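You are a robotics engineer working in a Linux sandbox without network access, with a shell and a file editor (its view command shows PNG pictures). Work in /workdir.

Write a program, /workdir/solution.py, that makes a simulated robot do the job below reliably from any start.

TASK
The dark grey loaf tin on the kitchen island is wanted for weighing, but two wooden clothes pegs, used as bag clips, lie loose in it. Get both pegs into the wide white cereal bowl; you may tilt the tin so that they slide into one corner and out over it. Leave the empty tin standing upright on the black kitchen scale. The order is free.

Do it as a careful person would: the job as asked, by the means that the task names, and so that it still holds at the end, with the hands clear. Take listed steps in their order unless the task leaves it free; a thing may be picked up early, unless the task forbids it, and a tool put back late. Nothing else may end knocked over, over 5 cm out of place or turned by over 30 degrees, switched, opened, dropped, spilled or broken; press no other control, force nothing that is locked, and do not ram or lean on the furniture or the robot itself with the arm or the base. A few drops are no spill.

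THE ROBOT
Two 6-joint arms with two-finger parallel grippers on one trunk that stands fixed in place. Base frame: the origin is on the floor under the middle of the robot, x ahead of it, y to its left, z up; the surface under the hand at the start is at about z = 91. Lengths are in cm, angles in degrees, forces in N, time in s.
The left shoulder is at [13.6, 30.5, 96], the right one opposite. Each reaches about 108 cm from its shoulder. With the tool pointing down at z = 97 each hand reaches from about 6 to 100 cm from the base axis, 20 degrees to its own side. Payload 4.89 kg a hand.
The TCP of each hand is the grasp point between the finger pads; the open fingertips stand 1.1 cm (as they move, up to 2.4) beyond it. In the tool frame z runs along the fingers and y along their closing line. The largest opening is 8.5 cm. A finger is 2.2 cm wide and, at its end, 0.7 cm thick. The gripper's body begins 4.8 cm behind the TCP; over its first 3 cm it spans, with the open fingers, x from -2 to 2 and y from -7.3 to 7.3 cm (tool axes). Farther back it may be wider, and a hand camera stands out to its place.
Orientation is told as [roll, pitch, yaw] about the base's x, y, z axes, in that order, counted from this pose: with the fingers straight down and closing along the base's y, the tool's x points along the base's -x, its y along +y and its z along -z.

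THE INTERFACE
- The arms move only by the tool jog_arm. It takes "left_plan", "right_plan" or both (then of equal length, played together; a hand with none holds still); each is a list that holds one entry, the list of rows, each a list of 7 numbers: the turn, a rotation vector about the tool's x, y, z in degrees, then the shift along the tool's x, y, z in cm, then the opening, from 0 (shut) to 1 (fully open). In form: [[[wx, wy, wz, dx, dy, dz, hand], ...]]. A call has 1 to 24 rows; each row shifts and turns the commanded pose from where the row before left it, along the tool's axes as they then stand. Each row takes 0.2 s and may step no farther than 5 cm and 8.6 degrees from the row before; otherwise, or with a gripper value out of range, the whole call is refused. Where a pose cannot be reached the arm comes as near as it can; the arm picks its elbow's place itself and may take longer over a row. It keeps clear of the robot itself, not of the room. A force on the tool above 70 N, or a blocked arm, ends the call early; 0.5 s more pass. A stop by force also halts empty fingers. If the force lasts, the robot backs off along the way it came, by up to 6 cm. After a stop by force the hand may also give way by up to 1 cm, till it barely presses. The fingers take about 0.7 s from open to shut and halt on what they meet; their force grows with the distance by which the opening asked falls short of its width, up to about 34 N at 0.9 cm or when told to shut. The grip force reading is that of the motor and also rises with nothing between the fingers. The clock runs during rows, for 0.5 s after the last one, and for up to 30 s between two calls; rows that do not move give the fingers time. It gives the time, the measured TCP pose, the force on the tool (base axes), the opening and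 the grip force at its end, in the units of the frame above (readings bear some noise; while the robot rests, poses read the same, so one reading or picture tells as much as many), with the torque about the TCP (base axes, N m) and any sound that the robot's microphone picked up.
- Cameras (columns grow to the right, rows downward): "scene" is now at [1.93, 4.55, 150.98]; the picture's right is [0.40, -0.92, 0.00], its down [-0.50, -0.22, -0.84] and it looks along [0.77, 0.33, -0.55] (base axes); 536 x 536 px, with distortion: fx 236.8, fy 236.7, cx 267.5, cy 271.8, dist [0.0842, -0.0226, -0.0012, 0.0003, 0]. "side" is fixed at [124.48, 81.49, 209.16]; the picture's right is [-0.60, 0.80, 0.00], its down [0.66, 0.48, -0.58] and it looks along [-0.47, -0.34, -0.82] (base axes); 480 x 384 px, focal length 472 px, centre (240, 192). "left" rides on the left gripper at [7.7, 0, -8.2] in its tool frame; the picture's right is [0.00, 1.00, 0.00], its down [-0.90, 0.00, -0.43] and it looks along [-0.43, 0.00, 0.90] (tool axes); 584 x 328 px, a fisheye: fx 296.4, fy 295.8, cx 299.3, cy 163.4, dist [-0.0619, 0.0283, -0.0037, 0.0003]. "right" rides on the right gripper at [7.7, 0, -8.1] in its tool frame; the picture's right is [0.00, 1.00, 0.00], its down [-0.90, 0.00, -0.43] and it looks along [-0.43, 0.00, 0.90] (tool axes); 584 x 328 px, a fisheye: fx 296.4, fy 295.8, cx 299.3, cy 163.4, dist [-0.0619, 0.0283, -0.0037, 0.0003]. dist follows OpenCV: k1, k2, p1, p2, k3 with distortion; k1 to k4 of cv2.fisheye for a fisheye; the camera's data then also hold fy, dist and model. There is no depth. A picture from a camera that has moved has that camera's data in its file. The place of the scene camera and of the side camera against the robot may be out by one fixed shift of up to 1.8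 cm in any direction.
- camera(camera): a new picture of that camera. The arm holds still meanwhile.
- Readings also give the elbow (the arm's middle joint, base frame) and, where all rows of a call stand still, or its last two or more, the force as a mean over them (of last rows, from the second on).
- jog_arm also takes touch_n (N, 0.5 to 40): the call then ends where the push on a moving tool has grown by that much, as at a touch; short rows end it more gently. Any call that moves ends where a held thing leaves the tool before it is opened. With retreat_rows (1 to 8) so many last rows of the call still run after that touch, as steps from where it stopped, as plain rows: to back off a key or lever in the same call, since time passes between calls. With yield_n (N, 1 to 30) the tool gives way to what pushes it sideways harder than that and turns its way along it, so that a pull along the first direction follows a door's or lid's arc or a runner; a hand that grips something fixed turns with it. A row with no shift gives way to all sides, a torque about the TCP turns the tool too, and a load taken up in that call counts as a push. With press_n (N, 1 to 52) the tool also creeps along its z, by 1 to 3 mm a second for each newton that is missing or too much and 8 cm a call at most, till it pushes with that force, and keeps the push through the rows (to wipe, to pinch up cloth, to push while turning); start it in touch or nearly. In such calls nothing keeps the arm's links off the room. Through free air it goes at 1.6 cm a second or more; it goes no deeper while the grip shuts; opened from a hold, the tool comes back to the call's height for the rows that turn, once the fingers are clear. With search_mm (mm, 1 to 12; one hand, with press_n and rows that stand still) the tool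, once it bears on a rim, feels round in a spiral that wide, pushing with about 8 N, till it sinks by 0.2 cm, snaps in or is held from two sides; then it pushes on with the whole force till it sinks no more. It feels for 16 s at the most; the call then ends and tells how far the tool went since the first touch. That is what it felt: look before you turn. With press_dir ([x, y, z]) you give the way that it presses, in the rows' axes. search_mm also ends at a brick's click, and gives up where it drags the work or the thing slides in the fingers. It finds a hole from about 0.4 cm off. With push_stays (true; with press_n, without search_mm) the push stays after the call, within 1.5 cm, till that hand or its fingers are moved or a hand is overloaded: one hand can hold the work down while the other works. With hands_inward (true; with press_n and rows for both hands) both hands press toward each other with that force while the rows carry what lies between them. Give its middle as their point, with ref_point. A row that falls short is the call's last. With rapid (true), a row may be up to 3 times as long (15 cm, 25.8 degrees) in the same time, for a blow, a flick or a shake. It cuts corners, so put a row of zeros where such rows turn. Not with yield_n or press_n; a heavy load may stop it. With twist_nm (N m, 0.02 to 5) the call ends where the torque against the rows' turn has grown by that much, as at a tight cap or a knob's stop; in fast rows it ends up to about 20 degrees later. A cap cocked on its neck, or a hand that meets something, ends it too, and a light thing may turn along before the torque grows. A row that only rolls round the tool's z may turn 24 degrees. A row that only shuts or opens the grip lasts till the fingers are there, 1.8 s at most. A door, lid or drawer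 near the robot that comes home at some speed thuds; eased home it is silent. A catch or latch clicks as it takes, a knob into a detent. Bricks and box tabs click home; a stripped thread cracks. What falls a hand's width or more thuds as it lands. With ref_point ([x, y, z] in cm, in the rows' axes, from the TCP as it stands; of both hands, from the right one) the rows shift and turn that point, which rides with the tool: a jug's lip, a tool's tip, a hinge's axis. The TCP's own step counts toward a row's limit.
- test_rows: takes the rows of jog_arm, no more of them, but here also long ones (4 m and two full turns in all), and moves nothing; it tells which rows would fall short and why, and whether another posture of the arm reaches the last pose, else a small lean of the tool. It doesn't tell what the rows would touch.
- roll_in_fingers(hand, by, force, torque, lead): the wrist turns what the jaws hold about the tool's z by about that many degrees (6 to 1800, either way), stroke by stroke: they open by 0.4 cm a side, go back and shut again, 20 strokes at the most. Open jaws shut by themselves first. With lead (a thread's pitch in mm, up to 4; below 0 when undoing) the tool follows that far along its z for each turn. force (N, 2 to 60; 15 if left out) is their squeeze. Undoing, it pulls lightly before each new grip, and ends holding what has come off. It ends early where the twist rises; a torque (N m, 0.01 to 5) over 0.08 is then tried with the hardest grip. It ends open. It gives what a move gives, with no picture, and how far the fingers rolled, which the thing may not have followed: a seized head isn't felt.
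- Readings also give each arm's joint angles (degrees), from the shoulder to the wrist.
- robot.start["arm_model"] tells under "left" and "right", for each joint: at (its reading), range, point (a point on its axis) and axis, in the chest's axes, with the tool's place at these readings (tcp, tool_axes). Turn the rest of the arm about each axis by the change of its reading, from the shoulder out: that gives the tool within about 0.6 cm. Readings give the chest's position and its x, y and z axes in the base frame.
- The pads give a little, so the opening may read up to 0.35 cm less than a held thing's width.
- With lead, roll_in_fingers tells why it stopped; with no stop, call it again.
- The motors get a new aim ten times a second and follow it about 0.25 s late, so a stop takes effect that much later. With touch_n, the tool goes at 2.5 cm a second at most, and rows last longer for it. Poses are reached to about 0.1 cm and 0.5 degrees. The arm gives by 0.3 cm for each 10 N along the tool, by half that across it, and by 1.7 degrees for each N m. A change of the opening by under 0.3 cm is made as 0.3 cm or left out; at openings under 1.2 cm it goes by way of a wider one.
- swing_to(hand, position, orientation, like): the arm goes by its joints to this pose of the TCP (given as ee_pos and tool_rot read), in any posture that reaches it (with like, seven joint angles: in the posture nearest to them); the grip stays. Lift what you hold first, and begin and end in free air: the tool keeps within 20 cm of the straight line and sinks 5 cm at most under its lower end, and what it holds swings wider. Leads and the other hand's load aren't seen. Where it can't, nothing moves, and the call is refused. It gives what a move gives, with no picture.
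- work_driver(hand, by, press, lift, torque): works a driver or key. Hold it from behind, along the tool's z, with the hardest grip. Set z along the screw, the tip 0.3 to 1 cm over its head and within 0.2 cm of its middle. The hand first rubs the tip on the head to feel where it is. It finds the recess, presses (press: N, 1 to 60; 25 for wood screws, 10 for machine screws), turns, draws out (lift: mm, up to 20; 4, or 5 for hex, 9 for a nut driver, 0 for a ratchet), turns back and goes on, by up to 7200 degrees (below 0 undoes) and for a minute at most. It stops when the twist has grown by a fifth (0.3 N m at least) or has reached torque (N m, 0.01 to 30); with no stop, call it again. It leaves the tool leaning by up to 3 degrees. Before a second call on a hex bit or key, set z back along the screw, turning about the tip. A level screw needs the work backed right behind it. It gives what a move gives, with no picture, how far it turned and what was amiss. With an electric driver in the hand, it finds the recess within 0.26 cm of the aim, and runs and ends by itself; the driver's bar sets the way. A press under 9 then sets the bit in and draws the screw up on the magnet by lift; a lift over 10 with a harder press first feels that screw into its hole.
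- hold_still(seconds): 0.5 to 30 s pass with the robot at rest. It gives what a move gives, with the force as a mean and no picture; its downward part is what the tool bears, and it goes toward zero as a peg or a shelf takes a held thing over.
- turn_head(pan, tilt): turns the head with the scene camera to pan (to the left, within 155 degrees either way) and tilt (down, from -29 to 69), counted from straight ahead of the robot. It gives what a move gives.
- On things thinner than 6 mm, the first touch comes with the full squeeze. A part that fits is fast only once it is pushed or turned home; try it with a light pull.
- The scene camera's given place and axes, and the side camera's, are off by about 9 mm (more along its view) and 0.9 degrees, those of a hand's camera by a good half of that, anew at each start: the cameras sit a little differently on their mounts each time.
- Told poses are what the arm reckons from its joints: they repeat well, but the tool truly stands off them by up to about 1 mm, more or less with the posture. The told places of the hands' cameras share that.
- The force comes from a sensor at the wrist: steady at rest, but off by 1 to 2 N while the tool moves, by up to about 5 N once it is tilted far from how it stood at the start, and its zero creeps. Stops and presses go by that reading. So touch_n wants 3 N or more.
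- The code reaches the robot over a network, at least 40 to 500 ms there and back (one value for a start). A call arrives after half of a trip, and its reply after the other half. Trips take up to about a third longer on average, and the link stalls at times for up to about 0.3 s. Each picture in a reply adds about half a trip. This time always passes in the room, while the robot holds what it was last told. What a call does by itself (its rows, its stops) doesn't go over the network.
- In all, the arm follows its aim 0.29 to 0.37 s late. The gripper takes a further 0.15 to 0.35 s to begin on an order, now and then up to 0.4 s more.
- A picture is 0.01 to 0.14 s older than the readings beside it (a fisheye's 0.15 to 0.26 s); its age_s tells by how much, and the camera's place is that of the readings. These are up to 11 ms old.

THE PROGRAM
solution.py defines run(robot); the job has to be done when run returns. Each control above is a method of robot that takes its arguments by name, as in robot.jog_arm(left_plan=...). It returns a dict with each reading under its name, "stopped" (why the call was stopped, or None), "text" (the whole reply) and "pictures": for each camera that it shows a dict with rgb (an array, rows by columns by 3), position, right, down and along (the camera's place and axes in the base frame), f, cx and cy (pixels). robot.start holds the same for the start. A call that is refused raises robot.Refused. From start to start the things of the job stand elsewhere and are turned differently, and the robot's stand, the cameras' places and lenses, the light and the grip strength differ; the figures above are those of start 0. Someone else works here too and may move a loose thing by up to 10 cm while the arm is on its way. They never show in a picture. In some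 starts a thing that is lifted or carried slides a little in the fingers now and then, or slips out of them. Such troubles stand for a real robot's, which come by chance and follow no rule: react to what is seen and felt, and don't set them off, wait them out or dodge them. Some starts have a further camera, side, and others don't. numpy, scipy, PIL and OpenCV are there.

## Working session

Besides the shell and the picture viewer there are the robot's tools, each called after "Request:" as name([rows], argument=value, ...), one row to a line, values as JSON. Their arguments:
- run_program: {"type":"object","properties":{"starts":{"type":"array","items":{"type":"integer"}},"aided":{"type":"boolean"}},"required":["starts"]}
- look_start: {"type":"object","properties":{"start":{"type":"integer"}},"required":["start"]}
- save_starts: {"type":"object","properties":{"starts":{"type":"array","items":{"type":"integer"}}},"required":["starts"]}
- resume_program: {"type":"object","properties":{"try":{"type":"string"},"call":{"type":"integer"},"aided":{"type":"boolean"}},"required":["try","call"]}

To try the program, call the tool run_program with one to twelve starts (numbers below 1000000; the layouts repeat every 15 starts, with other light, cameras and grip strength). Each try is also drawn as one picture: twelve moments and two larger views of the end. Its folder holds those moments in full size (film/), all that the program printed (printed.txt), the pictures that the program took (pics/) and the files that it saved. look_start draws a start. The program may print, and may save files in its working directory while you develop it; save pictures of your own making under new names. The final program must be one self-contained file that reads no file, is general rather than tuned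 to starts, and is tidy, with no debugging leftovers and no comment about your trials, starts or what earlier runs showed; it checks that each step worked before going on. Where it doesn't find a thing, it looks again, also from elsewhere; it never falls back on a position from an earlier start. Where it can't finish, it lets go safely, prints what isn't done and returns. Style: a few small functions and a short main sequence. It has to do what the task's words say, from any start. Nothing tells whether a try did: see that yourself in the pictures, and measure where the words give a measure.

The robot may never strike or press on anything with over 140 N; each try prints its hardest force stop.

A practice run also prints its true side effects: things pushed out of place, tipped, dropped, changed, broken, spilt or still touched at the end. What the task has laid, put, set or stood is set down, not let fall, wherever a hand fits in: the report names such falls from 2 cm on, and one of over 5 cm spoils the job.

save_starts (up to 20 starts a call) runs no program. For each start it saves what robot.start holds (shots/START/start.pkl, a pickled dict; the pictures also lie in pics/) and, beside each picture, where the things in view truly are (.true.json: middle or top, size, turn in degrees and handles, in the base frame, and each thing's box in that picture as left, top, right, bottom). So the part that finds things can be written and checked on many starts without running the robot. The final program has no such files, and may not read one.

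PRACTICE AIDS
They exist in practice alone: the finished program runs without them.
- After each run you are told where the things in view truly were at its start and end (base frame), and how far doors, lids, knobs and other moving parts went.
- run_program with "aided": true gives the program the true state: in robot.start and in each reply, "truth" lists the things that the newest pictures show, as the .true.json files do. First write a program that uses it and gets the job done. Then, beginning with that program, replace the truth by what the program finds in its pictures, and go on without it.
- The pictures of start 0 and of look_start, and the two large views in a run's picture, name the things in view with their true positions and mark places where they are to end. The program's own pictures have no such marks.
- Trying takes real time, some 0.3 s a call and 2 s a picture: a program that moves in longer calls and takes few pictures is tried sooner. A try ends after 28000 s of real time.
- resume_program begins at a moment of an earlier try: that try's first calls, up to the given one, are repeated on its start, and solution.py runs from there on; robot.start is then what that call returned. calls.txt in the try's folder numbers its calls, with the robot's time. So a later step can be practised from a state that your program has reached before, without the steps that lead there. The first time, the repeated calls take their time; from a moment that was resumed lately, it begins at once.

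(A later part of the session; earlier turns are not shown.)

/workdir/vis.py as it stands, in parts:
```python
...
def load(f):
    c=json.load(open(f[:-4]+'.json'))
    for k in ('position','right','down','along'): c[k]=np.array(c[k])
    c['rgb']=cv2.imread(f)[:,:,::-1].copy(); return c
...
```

Request:
run_program(starts=[17], aided=true)

```text
start 17: the program ran to its end; ended at 274 s after 156 calls; force stops 0; side effects: none; picture: runs/005_start17/film.png
truly, at the start (base frame, cm): clothes peg middle [70.2, 34.4, 91.9], turned 135.0 degrees; cereal bowl middle [47.2, 16.2, 94.1], turned -28.0 degrees; clothes peg middle [77.3, 41.5, 91.9], turned 135.0 degrees; loaf tin middle [73.8, 38.0, 94.5], turned -135.0 degrees; kitchen scale pan top [104.7, 46.6, 94.0], turned -135.0 degrees; radio crank middle [48.2, -3.2, 102.1], turned to -0.0 degrees (shut 0.0, open 360.0); radio band dial middle [44.5, -0.6, 94.0], turned to 0.0 degrees (shut 0.0, open 120.0); radio switch middle [47.9, 2.7, 94.3], turned to -0.0 degrees (shut 0.0, open 30.0); crank weather radio middle [50.6, -0.8, 95.8], turned -135.0 degrees; quarter coin middle [59.6, -6.3, 91.1], turned 136.0 degrees; nickel coin middle [57.7, -9.6, 91.1], turned 117.0 degrees; penny coin middle [56.8, -12.4, 91.1], turned 155.0 degrees; penny coin middle [61.3, -8.4, 91.1], turned 102.0 degrees; quarter coin middle [60.1, -10.6, 91.1], turned 83.0 degrees; quarter coin middle [58.5, -15.1, 91.1], turned -171.0 degrees; penny coin middle [61.1, -12.7, 91.1], turned 49.0 degrees
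truly, at the end (base frame, cm): clothes peg middle [69.0, 35.8, 91.9], turned 139.0 degrees; cereal bowl middle [47.2, 16.2, 94.1], turned -28.0 degrees; clothes peg middle [75.5, 43.4, 91.9], turned 139.0 degrees; loaf tin middle [72.4, 39.5, 94.5], turned -130.0 degrees; kitchen scale pan top [104.7, 46.6, 94.0], turned -135.0 degrees; radio crank middle [48.2, -3.2, 102.1], turned to -0.0 degrees (shut 0.0, open 360.0); kitchen scale tare button middle [94.3, 49.7, 94.1], slid to -0.0 (shut 0.0, open 0.2); radio band dial middle [44.5, -0.6, 94.0], turned to 0.0 degrees (shut 0.0, open 120.0); radio switch middle [47.9, 2.7, 94.3], turned to -0.0 degrees (shut 0.0, open 30.0); crank weather radio middle [50.6, -0.8, 95.8], turned -135.0 degrees; kitchen scale middle [103.5, 47.9, 92.5], turned -135.0 degrees; quarter coin middle [59.6, -6.3, 91.1], turned 136.0 degrees; nickel coin middle [57.7, -9.6, 91.1], turned 117.0 degrees; penny coin middle [56.8, -12.4, 91.1], turned 155.0 degrees; penny coin middle [61.3, -8.4, 91.1], turned 102.0 degrees; quarter coin middle [60.1, -10.6, 91.1], turned 83.0 degrees
truly, parts that move: radio crank turns from 0 (shut) to 360 (open) degrees: -0 at the start, -0 to -0 on the way, -0 at the end; radio band dial turns from 0 (shut) to 120 (open) degrees: 0 at the start, 0 to 0 on the way, 0 at the end; radio switch turns from 0 (shut) to 30 (open) degrees: -0 at the start, -0 to -0 on the way, -0 at the end; kitchen scale tare button slides from 0 (shut) to 2 (open) mm: -0 at the start, -0 to -0 on the way, -0 at the end
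05] op 1.08 [16.8, 33.8, -125.2] None
long 0 35 17 1.5
    shut [-0.1  0.1  0. ] -135.0 tilt 0 [91.0, 98.1] F [0.6, -1.9, 1.1] M [0.1, 0.1, 0.07] op 1.08 [20.2, 33.6, -123.5] None
    shake [-0.1  0.1  6. ] -135.0 tilt 0 [96.9, 104.1] F [-0.2, -0.6, -5.1] M [0.25, 0.06, 0.02] op 1.08 [20.3, 33.4, -123.5] None
long 0 35 20 1.5
    shut [-0.1  0.1  0.1] -135.0 tilt 2 [91.0, 98.3] F [-0.1, -0.6, 1.1] M [0.4, -0.06, 0.25] op 1.05 [23.4, 32.7, -121.7] None
    shake [-0.1  0.1  6.1] -135.0 tilt 2 [96.9, 104.3] F [-0.4, 0.0, -5.2] M [0.18, 0.03, -0.02] op 1.05 [23.8, 32.7, -121.7] None
long 0 35 17 0.8
    shut [0. 0. 0.] -135.0 tilt 0 [91.0, 98.0] F [-0.2, -1.0, 0.6] M [0.3, -0.17, 0.11] op 0.99 [20.7, 32.9, -123.4] None
    shake [-0.2  0.2  5.6] -135.0 tilt 4 [96.1, 104.1] F [-0.5, -0.4, -4.8] M [0.2, 0.06, 0.01] op 0.99 [20.4, 33.1, -123.6] None
long 0 35 17 2.2
    shut [-0.1  0.3  0.2] -133.0 tilt 2 [90.9, 98.5] F [0.3, -0.6, -0.1] M [0.25, 0.0, -0.06] op 0.84 [19.9, 33.3, -123.9] None
    shake [0.  0.3 6.2] -132.0 tilt 3 [96.8, 104.6] F [-0.3, -0.2, -4.7] M [0.17, 0.11, 0.0] op 0.84 [20.4, 33.3, -123.5] None
long 0 42 17 0.8
    shut [0. 0. 0.] -132.0 tilt 0 [91.0, 98.0] F [-0.6, 0.3, 0.3] M [-0.11, 0.2, -0.19] op 0.99 [22.1, 40.1, -117.3] None
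    shake [-0.2  0.2  5.5] -132.0 tilt 5 [95.9, 104.1] F [-0.2, -0.5, -4.7] M [0.22, 0.1, 0.03] op 1.05 [22.1, 39.7, -117.6] None
long 0 42 17 2.0
    shut [-0.2  0.1  0.2] -132.0 tilt 2 [90.9, 98.4] F [-0.1, -0.6, -0.2] M [0.47, -0.14, 0.03] op 0.87 [22.1, 40.1, -117.4] None
    shake [0.  0.3 6.3] -130.0 tilt 3 [96.7, 105.0] F [-0.1, -0.4, -4.3] M [0.17, 0.16, 0.03] op 0.84 [22.0, 39.3, -117.8] None
long -2 42 17 1.4
    shut [-0.1  0.   0. ] -130.0 tilt 0 [91.0, 98.0] F [1.3, -1.1, 0.3] M [0.12, -0.02, 0.08] op 1.08 [22.5, 39.8, -114.9] None
    shake [-0.2  0.2  6. ] -130.0 tilt 1 [96.8, 104.1] F [-0.6, -0.6, -3.8] M [0.1, 0.22, 0.01] op 1.05 [22.3, 40.0, -115.5] None
long -3.5 42 17 1.4
    shut [-0.1  0.1  0. ] -130.0 tilt 0 [91.0, 98.0] F [0.9, -0.1, 1.0] M [0.08, 0.03, 0.0] op 1.05 [22.5, 39.9, -115.4] None
    shake [-0.3  0.1  5.7] -130.0 tilt 2 [96.3, 104.2] F [0.2, -0.8, -4.8] M [0.13, 0.23, 0.06] op 0.99 [22.3, 39.7, -115.1] None
long 2 42 17 1.4
    shut [-0.1  0.1  0. ] -129.0 tilt 0 [91.0, 98.0] F [0.4, -0.8, 0.4] M [0.26, -0.16, 0.15] op 0.99 [22.3, 39.6, -115.0] None
    shake [-0.2  0.2  5.7] -130.0 tilt 2 [96.3, 104.0] F [-0.3, -0.6, -5.0] M [0.31, 0.03, 0.05] op 0.99 [22.4, 40.0, -114.9] None
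```

```bash
cd /workdir; cat $(ls -d runs/* | tail -1)/printed.txt | cut -c1-200 | head -22
```

```text
long 0 0 17 1.5
    shut [-0.1  0.   0.1] -135.0 tilt 1 [91.0, 98.2] F [-0.9, 0.9, -0.4] M [0.06, 0.18, -0.07] op 1.08 [16.6, 0.0, -134.9] None
    shake [-0.1  0.1  6.2] -135.0 tilt 1 [97.0, 104.3] F [0.2, 0.8, -4.4] M [0.06, 0.19, -0.02] op 1.08 [17.0, 0.0, -134.9] None
long 0 25 17 1.8
    shut [-0.2  0.1  0.1] -135.0 tilt 1 [91.0, 98.3] F [-0.6, 0.3, 0.5] M [0.29, -0.03, 0.06] op 1.08 [18.0, 23.7, -127.5] None
    shake [-0.1  0.   6.2] -135.0 tilt 2 [97.0, 104.5] F [-0.2, -0.1, -4.7] M [0.17, 0.1, 0.0] op 1.08 [18.8, 23.9, -127.2] None
long 0 35 14 1.5
    shut [-0.1  0.1  0. ] -135.0 tilt 0 [91.0, 98.0] F [0.7, -0.1, 0.3] M [0.1, -0.14, 0.02] op 1.08 [16.5, 33.8, -125.2] None
    shake [-0.2  0.2  5.8] -135.0 tilt 2 [96.5, 104.0] F [0.1, -0.7, -4.2] M [0.22, 0.17, 0.05] op 1.08 [16.8, 33.8, -125.2] None
long 0 35 17 1.5
    shut [-0.1  0.1  0. ] -135.0 tilt 0 [91.0, 98.1] F [0.6, -1.9, 1.1] M [0.1, 0.1, 0.07] op 1.08 [20.2, 33.6, -123.5] None
    shake [-0.1  0.1  6. ] -135.0 tilt 0 [96.9, 104.1] F [-0.2, -0.6, -5.1] M [0.25, 0.06, 0.02] op 1.08 [20.3, 33.4, -123.5] None
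long 0 35 20 1.5
    shut [-0.1  0.1  0.1] -135.0 tilt 2 [91.0, 98.3] F [-0.1, -0.6, 1.1] M [0.4, -0.06, 0.25] op 1.05 [23.4, 32.7, -121.7] None
    shake [-0.1  0.1  6.1] -135.0 tilt 2 [96.9, 104.3] F [-0.4, 0.0, -5.2] M [0.18, 0.03, -0.02] op 1.05 [23.8, 32.7, -121.7] None
long 0 35 17 0.8
    shut [0. 0. 0.] -135.0 tilt 0 [91.0, 98.0] F [-0.2, -1.0, 0.6] M [0.3, -0.17, 0.11] op 0.99 [20.7, 32.9, -123.4] None
    shake [-0.2  0.2  5.6] -135.0 tilt 4 [96.1, 104.1] F [-0.5, -0.4, -4.8] M [0.2, 0.06, 0.01] op 0.99 [20.4, 33.1, -123.6] None
long 0 35 17 2.2
    shut [-0.1  0.3  0.2] -133.0 tilt 2 [90.9, 98.5] F [0.3, -0.6, -0.1] M [0.25, 0.0, -0.06] op 0.84 [19.9, 33.3, -123.9] None
    shake [0.  0.3 6.2] -132.0 tilt 3 [96.8, 104.6] F [-0.3, -0.2, -4.7] M [0.17, 0.11, 0.0] op 0.84 [20.4, 33.3, -123.5] None
long 0 42 17 0.8
```

```bash
cd /workdir; cat > solution.py <<'E'
import numpy as np, pickle
from scipy.spatial.transform import Rotation as Rot
DOWN=np.diag([-1.,1,-1]); UP=np.array([0,0,1.]); CAM=np.array([7.7,0,-8.2]); GAZE=np.array([-0.2,0,0.98])
BASE=np.array([6.,42,0])
def turn(ax,deg): return Rot.from_rotvec(np.radians(deg)*np.asarray(ax,float)).as_matrix()
class Arm:
    def __init__(s,robot): s.r=robot; s.last=robot.start; s.grip=1.; s.views=[]
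    def pose(s): return np.array(s.last['left_ee_pos']),Rot.from_euler('xyz',s.last['left_tool_rot'],degrees=True).as_matrix()@DOWN
    def show(s,tag):
        L=s.last
        if L['stopped'] and 'changed by as much' not in L['stopped'] or 'sound' in L['text'] or 'short' in L['text']: print('!!',tag,[l for l in L['text'].split('\n') if not l.startswith(('left_','right_','chest','head','left j'))])
        print(tag,L['t'],L['left_ee_pos'],L['left_tool_rot'],'F',L['left_ft_force'],'M',L['left_moment'],'op',L['left_opening'],L['left_gripper_force'],'el',L['left_joint angles'][3],bool(L['stopped']))
    def rows(s,p,R,step):
        p0,Ra=s.pose(); a,b=(Rot.from_matrix(m@DOWN).as_rotvec() for m in (Ra,R))
        n=int(np.ceil(max(0.1,np.linalg.norm(p-p0)/step,np.degrees(np.linalg.norm(b-a))/8)))
        Rs=Rot.from_rotvec(np.linspace(a,b,n+1)).as_matrix()@DOWN
        return [[*Rot.from_matrix(A.T@B).as_rotvec(degrees=True).tolist(),*(A.T@(p-p0)/n).tolist(),s.grip] for A,B in zip(Rs,Rs[1:])]
    def move(s,p,R,grip=None,step=4.,still=0,**kw):
        p=np.array(p,float)
        if grip is not None: s.grip=grip
        rows=s.rows(p,R,step)+[[0]*6+[s.grip]]*still
        for i in range(0,len(rows),24):
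            s.last=s.r.jog_arm(left_plan=[rows[i:i+24]],**kw)
            if s.last['stopped']: break
        s.show('move %s'%p.round(1))
    def reaches(s,p,R):
        return 'every row is in reach' in s.r.test_rows(left_plan=[s.rows(p,R,15)[:24]])['text']
    def hand(s,g,n=3):
        s.grip=g; s.last=s.r.jog_arm(left_plan=[[[0]*6+[g]]*n]); s.show('hand %.2f'%g)
    def look(s,tag):
        r=s.r.camera(camera='left'); T={}
        for t in r['truth']: T.setdefault(t['name'],[]).append(t)
        s.views.append(dict(tag=tag,pic=r['pictures']['left'],pose=s.pose(),opening=s.last['left_opening'],truth=T))
        print('  LOOK',tag,[(t['name'][-4:],t['centre'],t['yaw'],t['tilt']) for n in ('loaf tin','clothes peg','cereal bowl','kitchen scale') for t in T.get(n,[])])
        return T
    def leaned(s,p,R):
        out=(p-BASE)*[1,1,0]; out/=np.linalg.norm(out)
        for lean in range(0,50,5):
            Q=turn(np.cross(out,UP),lean)@R
            if s.reaches(p+out*2,Q): break
        return Q
    def view(s,point,R,dist,tag):
        p=np.array(point)-R@(CAM+dist*GAZE)
        out=(p-BASE)*[1,1,0]; out/=np.linalg.norm(out)
        for lean in range(0,50,5):
            Q=turn(np.cross(out,UP),lean)@R; p=np.array(point)-Q@(CAM+dist*GAZE)
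            if s.reaches(p+out*2,Q): break
        print('lean',lean); s.move(p,Q,still=2); return s.look(tag)
def down(yaw): return turn(UP,yaw)@DOWN
def wall_rot(n,t,th,al):
    a=np.radians(al); dn=-UP*np.cos(a)-n*np.sin(a); th=np.radians(th)
    z=dn*np.cos(th)+t*np.sin(th); x=t*np.cos(th)-dn*np.sin(th)
    return np.c_[x,np.cross(z,x),z]
def job(a):
    robot=a.r
    dy=-35-robot.start['right_ee_pos'][1]
    a.last=robot.jog_arm(right_plan=[[[0,0,0,0,dy/10,-0.5,1]]*10]); a.grip=0
    K={}
    def upd(T): K.update(T); return T
    upd(a.view([75,35,91],down(-90),45,'survey'))
    upd(a.view([65,10,91],down(0),45,'survey'))
    upd(a.view([100,40,91],down(-90),45,'survey'))
    upd(a.view([75,5,91],down(-90),45,'survey'))
    C=lambda n:np.array(K[n][0]['centre'])
    upd(a.view(C('cereal bowl')+UP*3,down(-45),28,'bowl'))
    for k in range(5):
        upd(a.view(C('loaf tin')+UP*3.5,down(-45),26,'tin'))
        pegs=[t for t in K['clothes peg'] if np.linalg.norm((t['centre']-C('cereal bowl'))[:2])>6]
        if not pegs: break
        p=np.array(pegs[0]['centre']); R=down((pegs[0]['yaw']+135)%180-135); R=a.leaned(np.r_[p[:2],103],R)
        a.move([*p[:2],103],R,grip=0.4,still=2); upd(a.look('overpeg'))
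        t=min(K['clothes peg'],key=lambda t:np.linalg.norm(t['centre']-p))
        if np.linalg.norm(t['centre']-p)>1: print('MOVED peg'); continue
        a.move([*p[:2],95.5],R); a.move([*p[:2],92],R,step=0.3,touch_n=4)
        a.move(a.pose()[0]+UP*.35,R); a.hand(0)
        a.move([*p[:2],102.5],R,still=2); upd(a.look('lifted'))
        u=R[:,1]*[1,1,0]
        for j in range(3):
            b=C('cereal bowl')+u*(1.2 if len(pegs)==1 else -1.2); R=a.leaned(np.r_[b[:2],102.5],R)
            a.move([*b[:2],102.5],R,still=2); old=C('cereal bowl'); upd(a.look('overbowl'))
            if np.linalg.norm(old-C('cereal bowl'))<1: break
            print('MOVED bowl')
        if a.last['left_opening']>0.5:
            a.move([*b[:2],96.5],R); a.move([*b[:2],92],R,step=0.3,touch_n=4); a.hand(0.24)
        a.move([*b[:2],104],R,still=2); upd(a.look('placed'))
    upd(a.view(C('kitchen scale')+UP*1.5,down(-135),32,'scale'))
    for k in range(3):
        upd(a.view(C('loaf tin')+UP*3.5,down(-45),26,'tin'))
        for j in range(3):
            c=C('loaf tin'); y=K['loaf tin'][0]['yaw']%180; u=turn(UP,y)[:,0]; v=np.cross(UP,u)
            R=wall_rot(v,u,38,17); g=c+5.8*v-1*u+UP*2.05
            a.move(g+UP*10-u*3,R,grip=0.45,still=2); upd(a.look('pregrasp10'))
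            a.move(g+UP*4.5,R,still=2); upd(a.look('pregrasp'))
            if np.linalg.norm(c-C('loaf tin'))<0.5: break
            print('MOVED tin')
        a.move(g,R,step=.6,touch_n=6); a.hand(0); upd(a.look('gripped'))
        a.move(g+UP*5,R,step=1.5,still=3); upd(a.look('held'))
        d=(np.array(K['kitchen scale pan'][0]['top'])-c)*[1,1,0]
        a.move(g+UP*5+d/2,R,step=2.5,still=3); upd(a.look('midway'))
        if a.last['left_opening']>0.3:
            a.move(g+UP*5+d,R,step=2.5,still=3); upd(a.look('overscale'))
        ok=a.last['left_opening']>0.3
        if ok:
            a.move(g+UP*2+d,R,step=0.2,touch_n=4); upd(a.look('down'))
        a.hand(0.45); a.move(a.pose()[0]+UP*8-u*4,R)
        upd(a.view(C('loaf tin')+UP*3.5,down(-135),32,'end'))
        if ok: break
def run(robot):
    a=Arm(robot)
    try: job(a)
    finally: pickle.dump(a.views,open('views.pkl','wb'))
E
```

```text
(no output)
```

Request:
run_program(starts=[12,7], aided=true)

```text
start 12: the program ran to its end; ended at 98 s after 105 calls; force stops 0; side effects: none; picture: runs/006_start12/film.png
truly, at the start (base frame, cm): clothes peg middle [76.9, 20.6, 91.9], turned 135.0 degrees; cereal bowl middle [64.6, 7.8, 94.1], turned -140.0 degrees; clothes peg middle [84.0, 27.7, 91.9], turned 135.0 degrees; loaf tin middle [80.5, 24.2, 94.5], turned -135.0 degrees; kitchen scale pan top [111.4, 32.8, 94.0], turned -135.0 degrees; radio crank middle [54.9, -17.0, 102.1], turned to -0.0 degrees (shut 0.0, open 360.0); radio band dial middle [51.2, -14.4, 94.0], turned to 0.0 degrees (shut 0.0, open 120.0); radio switch middle [54.6, -11.1, 94.3], turned to -0.0 degrees (shut 0.0, open 30.0); crank weather radio middle [57.3, -14.6, 95.8], turned -135.0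 degrees
truly, at the end (base frame, cm): clothes peg middle [63.8, 7.0, 92.1], turned 135.0 degrees; cereal bowl middle [64.5, 7.8, 94.1], turned -140.0 degrees; clothes peg middle [65.2, 8.6, 92.1], turned 131.0 degrees; loaf tin middle [111.3, 33.0, 97.5], turned -135.0 degrees; kitchen scale pan top [111.4, 32.8, 94.0], turned -135.0 degrees; kitchen scale tare button middle [101.0, 35.9, 94.1], slid to -0.0 (shut 0.0, open 0.2); kitchen scale middle [110.2, 34.1, 92.5], turned -135.0 degrees; coffee mill crank middle [123.9, 45.0, 105.9], turned to -0.0 degrees (shut 0.0, open 360.0); radio crank middle [54.9, -17.0, 102.1], turned to -0.0 degrees (shut 0.0, open 360.0); coffee mill middle [130.7, 50.3, 100.3], turned -135.0 degrees; grey pastry board middle [125.7, 12.9, 91.6], turned 139.0 degrees
truly, parts that move: radio crank turns from 0 (shut) to 360 (open) degrees: -0 at the start, -0 to -0 on the way, -0 at the end; radio band dial turns from 0 (shut) to 120 (open) degrees: 0 at the start, 0 to 0 on the way, 0 at the end; radio switch turns from 0 (shut) to 30 (open) degrees: -0 at the start, -0 to -0 on the way, -0 at the end; kitchen scale tare button slides from 0 (shut) to 2 (open) mm: -0 at the start, -0 to -0 on the way, -0 at the end; coffee mill crank turns from 0 (shut) to 360 (open) degrees: -0 at the start, -0 to -0 on the way, -0 at the end
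6] [21.1, 36.1, -122.1] F [-0.9, -0.3, 1.0] M [-0.07, -0.02, 0.01] op 3.83 0.0 el 102.6 False
hand 0.00 81.6 [75.71, 27.59, 96.6] [21.0, 36.1, -122.6] F [0.7, -1.1, 2.6] M [0.01, 0.02, 0.08] op 1.05 24.2 el 102.6 False
  LOOK gripped [(' tin', [80.4, 24.3, 94.5], -135.0, 0), (' peg', [63.8, 7.0, 92.1], 135.0, 0), (' peg', [65.2, 8.6, 92.1], 131.0, 0), ('bowl', [64.5, 7.8, 94.1], -140.0, 0), ('cale', [110.2, 34.1, 92.5], -135.0, 0)]
move [ 75.7  27.6 101.6] 83.7 [75.63, 27.59, 101.55] [21.2, 36.0, -122.1] F [-0.5, -0.3, -3.5] M [0.08, 0.14, 0.0] op 1.0 24.7 el 100.0 False
  LOOK held [(' tin', [80.2, 24.4, 99.2], -135.0, 2), (' peg', [63.8, 7.0, 92.1], 135.0, 0), (' peg', [65.2, 8.6, 92.1], 131.0, 0), ('bowl', [64.5, 7.8, 94.1], -140.0, 0), ('cale', [110.2, 34.1, 92.5], -135.0, 0)]
move [ 91.1  31.9 101.6] 86.5 [91.16, 31.93, 101.54] [21.2, 36.0, -122.1] F [-0.8, -0.5, -3.3] M [0.1, 0.13, 0.01] op 1.0 24.6 el 72.5 False
  LOOK midway [(' tin', [95.7, 28.7, 99.2], -135.0, 2), (' peg', [63.8, 7.0, 92.1], 135.0, 0), (' peg', [65.2, 8.6, 92.1], 131.0, 0), ('bowl', [64.5, 7.8, 94.1], -140.0, 0), ('cale', [110.2, 34.1, 92.5], -135.0, 0)]
move [106.6  36.2 101.6] 89.2 [106.55, 36.26, 101.67] [21.2, 36.0, -122.1] F [-0.5, -0.6, -3.2] M [0.11, 0.18, 0.04] op 1.0 24.8 el 22.8 False
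  LOOK overscale [(' tin', [111.1, 33.0, 99.3], -135.0, 2), (' peg', [63.8, 7.0, 92.1], 135.0, 0), (' peg', [65.2, 8.6, 92.1], 131.0, 0), ('bowl', [64.5, 7.8, 94.1], -140.0, 0), ('cale', [110.2, 34.1, 92.5], -135.0, 0)]
move [106.6  36.2  98.6] 92.3 [106.63, 36.2, 99.86] [21.7, 36.1, -121.8] F [-0.4, -0.8, -1.9] M [-0.01, 0.05, 0.01] op 1.0 24.7 el 25.7 True
  LOOK down [(' tin', [111.2, 33.0, 97.6], -135.0, 1), (' peg', [63.8, 7.0, 92.1], 135.0, 0), (' peg', [65.2, 8.6, 92.1], 131.0, 0), ('bowl', [64.5, 7.8, 94.1], -140.0, 0), ('cale', [110.2, 34.1, 92.5], -135.0, 0)]
hand 0.45 94.0 [106.63, 36.21, 99.87] [21.7, 36.1, -121.8] F [-0.4, -0.3, 0.6] M [-0.04, 0.0, 0.02] op 3.83 0.1 el 25.6 False
move [103.8  33.4 107.9] 95.3 [103.79, 33.35, 107.78] [20.7, 36.1, -122.4] F [-0.2, -0.8, 0.0] M [0.06, -0.05, 0.07] op 3.83 0.0 el 26.5 False
lean 35
move [ 97.2  33.3 119.6] 97.5 [97.19, 33.32, 119.67] [28.4, 21.6, -129.4] F [-0.1, -0.2, 0.8] M [0.03, 0.02, 0.01] op 3.83 0.1 el 34.5 False
  LOOK end [(' tin', [111.3, 33.0, 97.5], -135.0, 0), (' peg', [63.8, 7.0, 92.1], 135.0, 0), (' peg', [65.2, 8.6, 92.1], 131.0, 0), ('bowl', [64.5, 7.8, 94.1], -140.0, 0), ('cale', [110.2, 34.1, 92.5], -135.0, 0)]

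start 7: the program ran to its end; ended at 101 s after 104 calls; force stops 0; side effects: none; picture: runs/006_start7/film.png
truly, at the start (base frame, cm): clothes peg middle [71.8, 23.7, 91.9], turned 135.0 degrees; cereal bowl middle [81.0, 5.4, 94.1], turned -135.0 degrees; clothes peg middle [78.8, 30.8, 91.9], turned 135.0 degrees; loaf tin middle [75.3, 27.2, 94.5], turned -135.0 degrees; kitchen scale pan top [106.3, 35.8, 94.0], turned -135.0 degrees; radio crank middle [49.7, -13.9, 102.1], turned to -0.0 degrees (shut 0.0, open 360.0); radio switch middle [49.4, -8.0, 94.3], turned to -0.0 degrees (shut 0.0, open 30.0); radio band dial middle [46.0, -11.4, 94.0], turned to 0.0 degrees (shut 0.0, open 120.0); crank weather radio middle [52.1, -11.5, 95.8], turned -135.0 degrees
truly, at the end (base frame, cm): clothes peg middle [80.1, 4.7, 92.1], turned 135.0 degrees; cereal bowl middle [80.9, 5.4, 94.1], turned -135.0 degrees; clothes peg middle [81.7, 6.2, 92.1], turned 133.0 degrees; loaf tin middle [106.2, 36.0, 97.5], turned -135.0 degrees; kitchen scale pan top [106.3, 35.8, 94.0], turned -135.0 degrees; kitchen scale tare button middle [95.9, 38.9, 94.1], slid to -0.0 (shut 0.0, open 0.2); kitchen scale middle [105.0, 37.1, 92.5], turned -135.0 degrees; coffee mill crank middle [118.8, 48.1, 105.9], turned to -0.0 degrees (shut 0.0, open 360.0); radio crank middle [49.7, -13.9, 102.1], turned to -0.0 degrees (shut 0.0, open 360.0); coffee mill middle [125.5, 53.4, 100.3], turned -135.0 degrees; grey pastry board middle [120.6, 15.9, 91.6], turned 139.0 degrees; grounds cup middle [124.5, 54.4, 94.1], turned 135.0 degrees
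truly, parts that move: radio crank turns from 0 (shut) to 360 (open) degrees: -0 at the start, -0 to -0 on the way, -0 at the end; radio switch turns from 0 (shut) to 30 (open) degrees: -0 at the start, -0 to -0 on the way, -0 at the end; radio band dial turns from 0 (shut) to 120 (open) degrees: 0 at the start, 0 to 0 on the way, 0 at the end; kitchen scale tare button slides from 0 (shut) to 2 (open) mm: -0 at the start, -0 to -0 on the way, -0 at the end; coffee mill crank turns from 0 (shut) to 360 (open) degrees: -0 at the start, -0 to -0 on the way, -0 at the end
4, 96.59] [21.3, 36.3, -121.8] F [2.3, -1.7, -0.5] M [0.14, 0.17, 0.22] op 3.8 0.0 el 112.7 False
hand 0.00 83.6 [70.5, 30.53, 96.61] [21.1, 36.3, -121.9] F [3.9, -1.9, 0.3] M [0.14, 0.3, 0.17] op 1.05 36.2 el 112.6 False
  LOOK gripped [(' tin', [75.2, 27.3, 94.5], -135.0, 0), (' peg', [80.1, 4.7, 92.1], 135.0, 0), (' peg', [81.7, 6.2, 92.1], 133.0, 0), ('bowl', [80.9, 5.4, 94.1], -135.0, 0), ('cale', [105.0, 37.1, 92.5], -135.0, 0)]
move [ 70.5  30.6 101.6] 85.8 [70.46, 30.62, 101.52] [21.0, 36.2, -122.5] F [3.1, -1.4, -4.5] M [0.23, 0.42, 0.2] op 1.05 36.6 el 110.1 False
  LOOK held [(' tin', [75.1, 27.4, 99.2], -135.0, 1), (' peg', [80.1, 4.7, 92.1], 135.0, 0), (' peg', [81.7, 6.2, 92.1], 133.0, 0), ('bowl', [80.9, 5.4, 94.1], -135.0, 0), ('cale', [105.0, 37.1, 92.5], -135.0, 0)]
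move [ 86.   34.9 101.6] 88.6 [86.01, 34.98, 101.54] [21.2, 35.8, -122.2] F [2.7, -1.1, -5.3] M [0.22, 0.32, 0.18] op 1.0 36.7 el 84.8 False
  LOOK midway [(' tin', [90.7, 31.8, 99.3], -135.0, 1), (' peg', [80.1, 4.7, 92.1], 135.0, 0), (' peg', [81.7, 6.2, 92.1], 133.0, 0), ('bowl', [80.9, 5.4, 94.1], -135.0, 0), ('cale', [105.0, 37.1, 92.5], -135.0, 0)]
move [101.5  39.2 101.6] 91.4 [101.45, 39.3, 101.57] [21.3, 36.2, -122.0] F [3.1, -0.8, -4.6] M [0.16, 0.41, 0.17] op 1.0 36.7 el 48.0 False
  LOOK overscale [(' tin', [106.1, 36.1, 99.3], -135.0, 1), (' peg', [80.1, 4.7, 92.1], 135.0, 0), (' peg', [81.7, 6.2, 92.1], 133.0, 0), ('bowl', [80.9, 5.4, 94.1], -135.0, 0), ('cale', [105.0, 37.1, 92.5], -135.0, 0)]
move [101.5  39.2  98.6] 94.8 [101.46, 39.24, 99.64] [21.9, 36.3, -121.6] F [2.0, -0.8, -1.8] M [0.08, 0.21, 0.18] op 1.05 36.6 el 49.7 True
  LOOK down [(' tin', [106.2, 36.0, 97.5], -135.0, 0), (' peg', [80.1, 4.7, 92.1], 135.0, 0), (' peg', [81.7, 6.2, 92.1], 133.0, 0), ('bowl', [80.9, 5.4, 94.1], -135.0, 0), ('cale', [105.0, 37.1, 92.5], -135.0, 0)]
hand 0.45 96.6 [101.48, 39.23, 99.66] [21.3, 36.0, -122.0] F [2.9, -1.0, -1.0] M [0.08, 0.19, 0.19] op 3.88 0.1 el 49.1 False
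move [ 98.7  36.4 107.7] 98.0 [98.68, 36.41, 107.63] [21.3, 36.0, -122.0] F [2.5, 0.1, -1.2] M [-0.03, 0.14, 0.08] op 3.88 0.0 el 50.1 False
lean 30
move [ 93.8  35.9 120.6] 100.4 [93.81, 35.79, 120.68] [23.4, 19.2, -131.0] F [2.3, -0.6, -1.6] M [0.04, 0.16, 0.02] op 3.88 0.1 el 36.4 False
  LOOK end [(' tin', [106.2, 36.0, 97.5], -135.0, 0), (' peg', [80.1, 4.7, 92.1], 135.0, 0), (' peg', [81.7, 6.2, 92.1], 133.0, 0), ('bowl', [80.9, 5.4, 94.1], -135.0, 0), ('cale', [105.0, 37.1, 92.5], -135.0, 0)]
```

```bash
cd /workdir; cat > sheet.py <<'E'
import pickle,sys,cv2,numpy as np
def sheet(ims,out,cols=3,scale=1.):
    ims=list(ims)
    while len(ims)%cols: ims.append(ims[0]*0)
    im=np.vstack([np.hstack(ims[i:i+cols]) for i in range(0,len(ims),cols)])
    cv2.imwrite(out,cv2.resize(im,None,fx=scale,fy=scale,interpolation=cv2.INTER_AREA))
if __name__=='__main__':
    V=pickle.load(open(sys.argv[1]+'/views.pkl','rb')); idx=eval(sys.argv[2]) if len(sys.argv)>2 else range(len(V))
    ims=[]
    for i in idx:
        im=V[i]['pic']['rgb'][:,:,::-1].copy(); cv2.putText(im,f"{i} {V[i]['tag']}",(5,22),0,0.8,(0,255,0),2); ims.append(im)
    sheet(ims,'v/a.png',3,0.8)
E
python3 sheet.py runs/006_start12 "[0,1,2,3,4,5,8,16,18,19,21,22,23,24,25]"; sed -i "s/^import numpy as np, pickle/import numpy as np, pickle, functools\nLOG=open('log.txt','w'); say=print; print=functools.partial(print,file=LOG,flush=True)/" solution.py
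```

```text
(no output)
```

View /workdir/v/a.png

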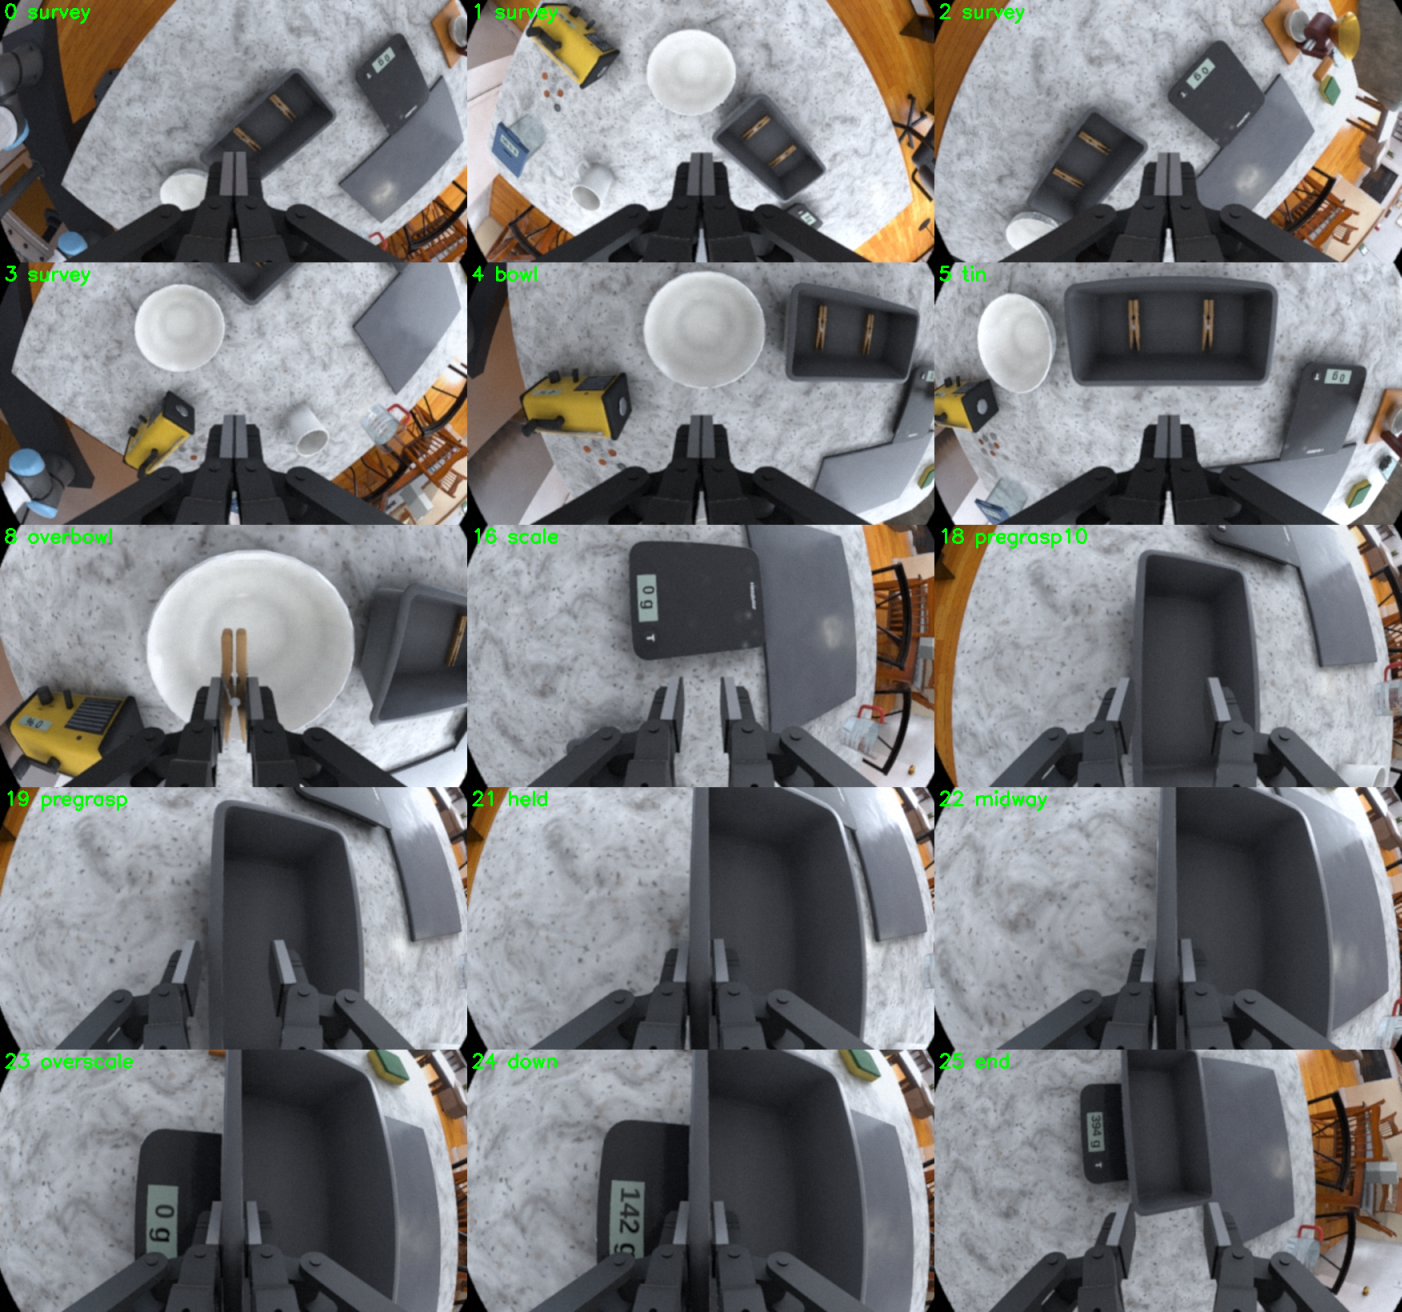

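```bash
cd /workdir; sed -i 's/GAZE=np.array(\[-0.2,0,0.98\])/GAZE=np.array([-0.25,0,0.968])/' solution.py; cp solution.py aided.py
```

```text
(no output)
```

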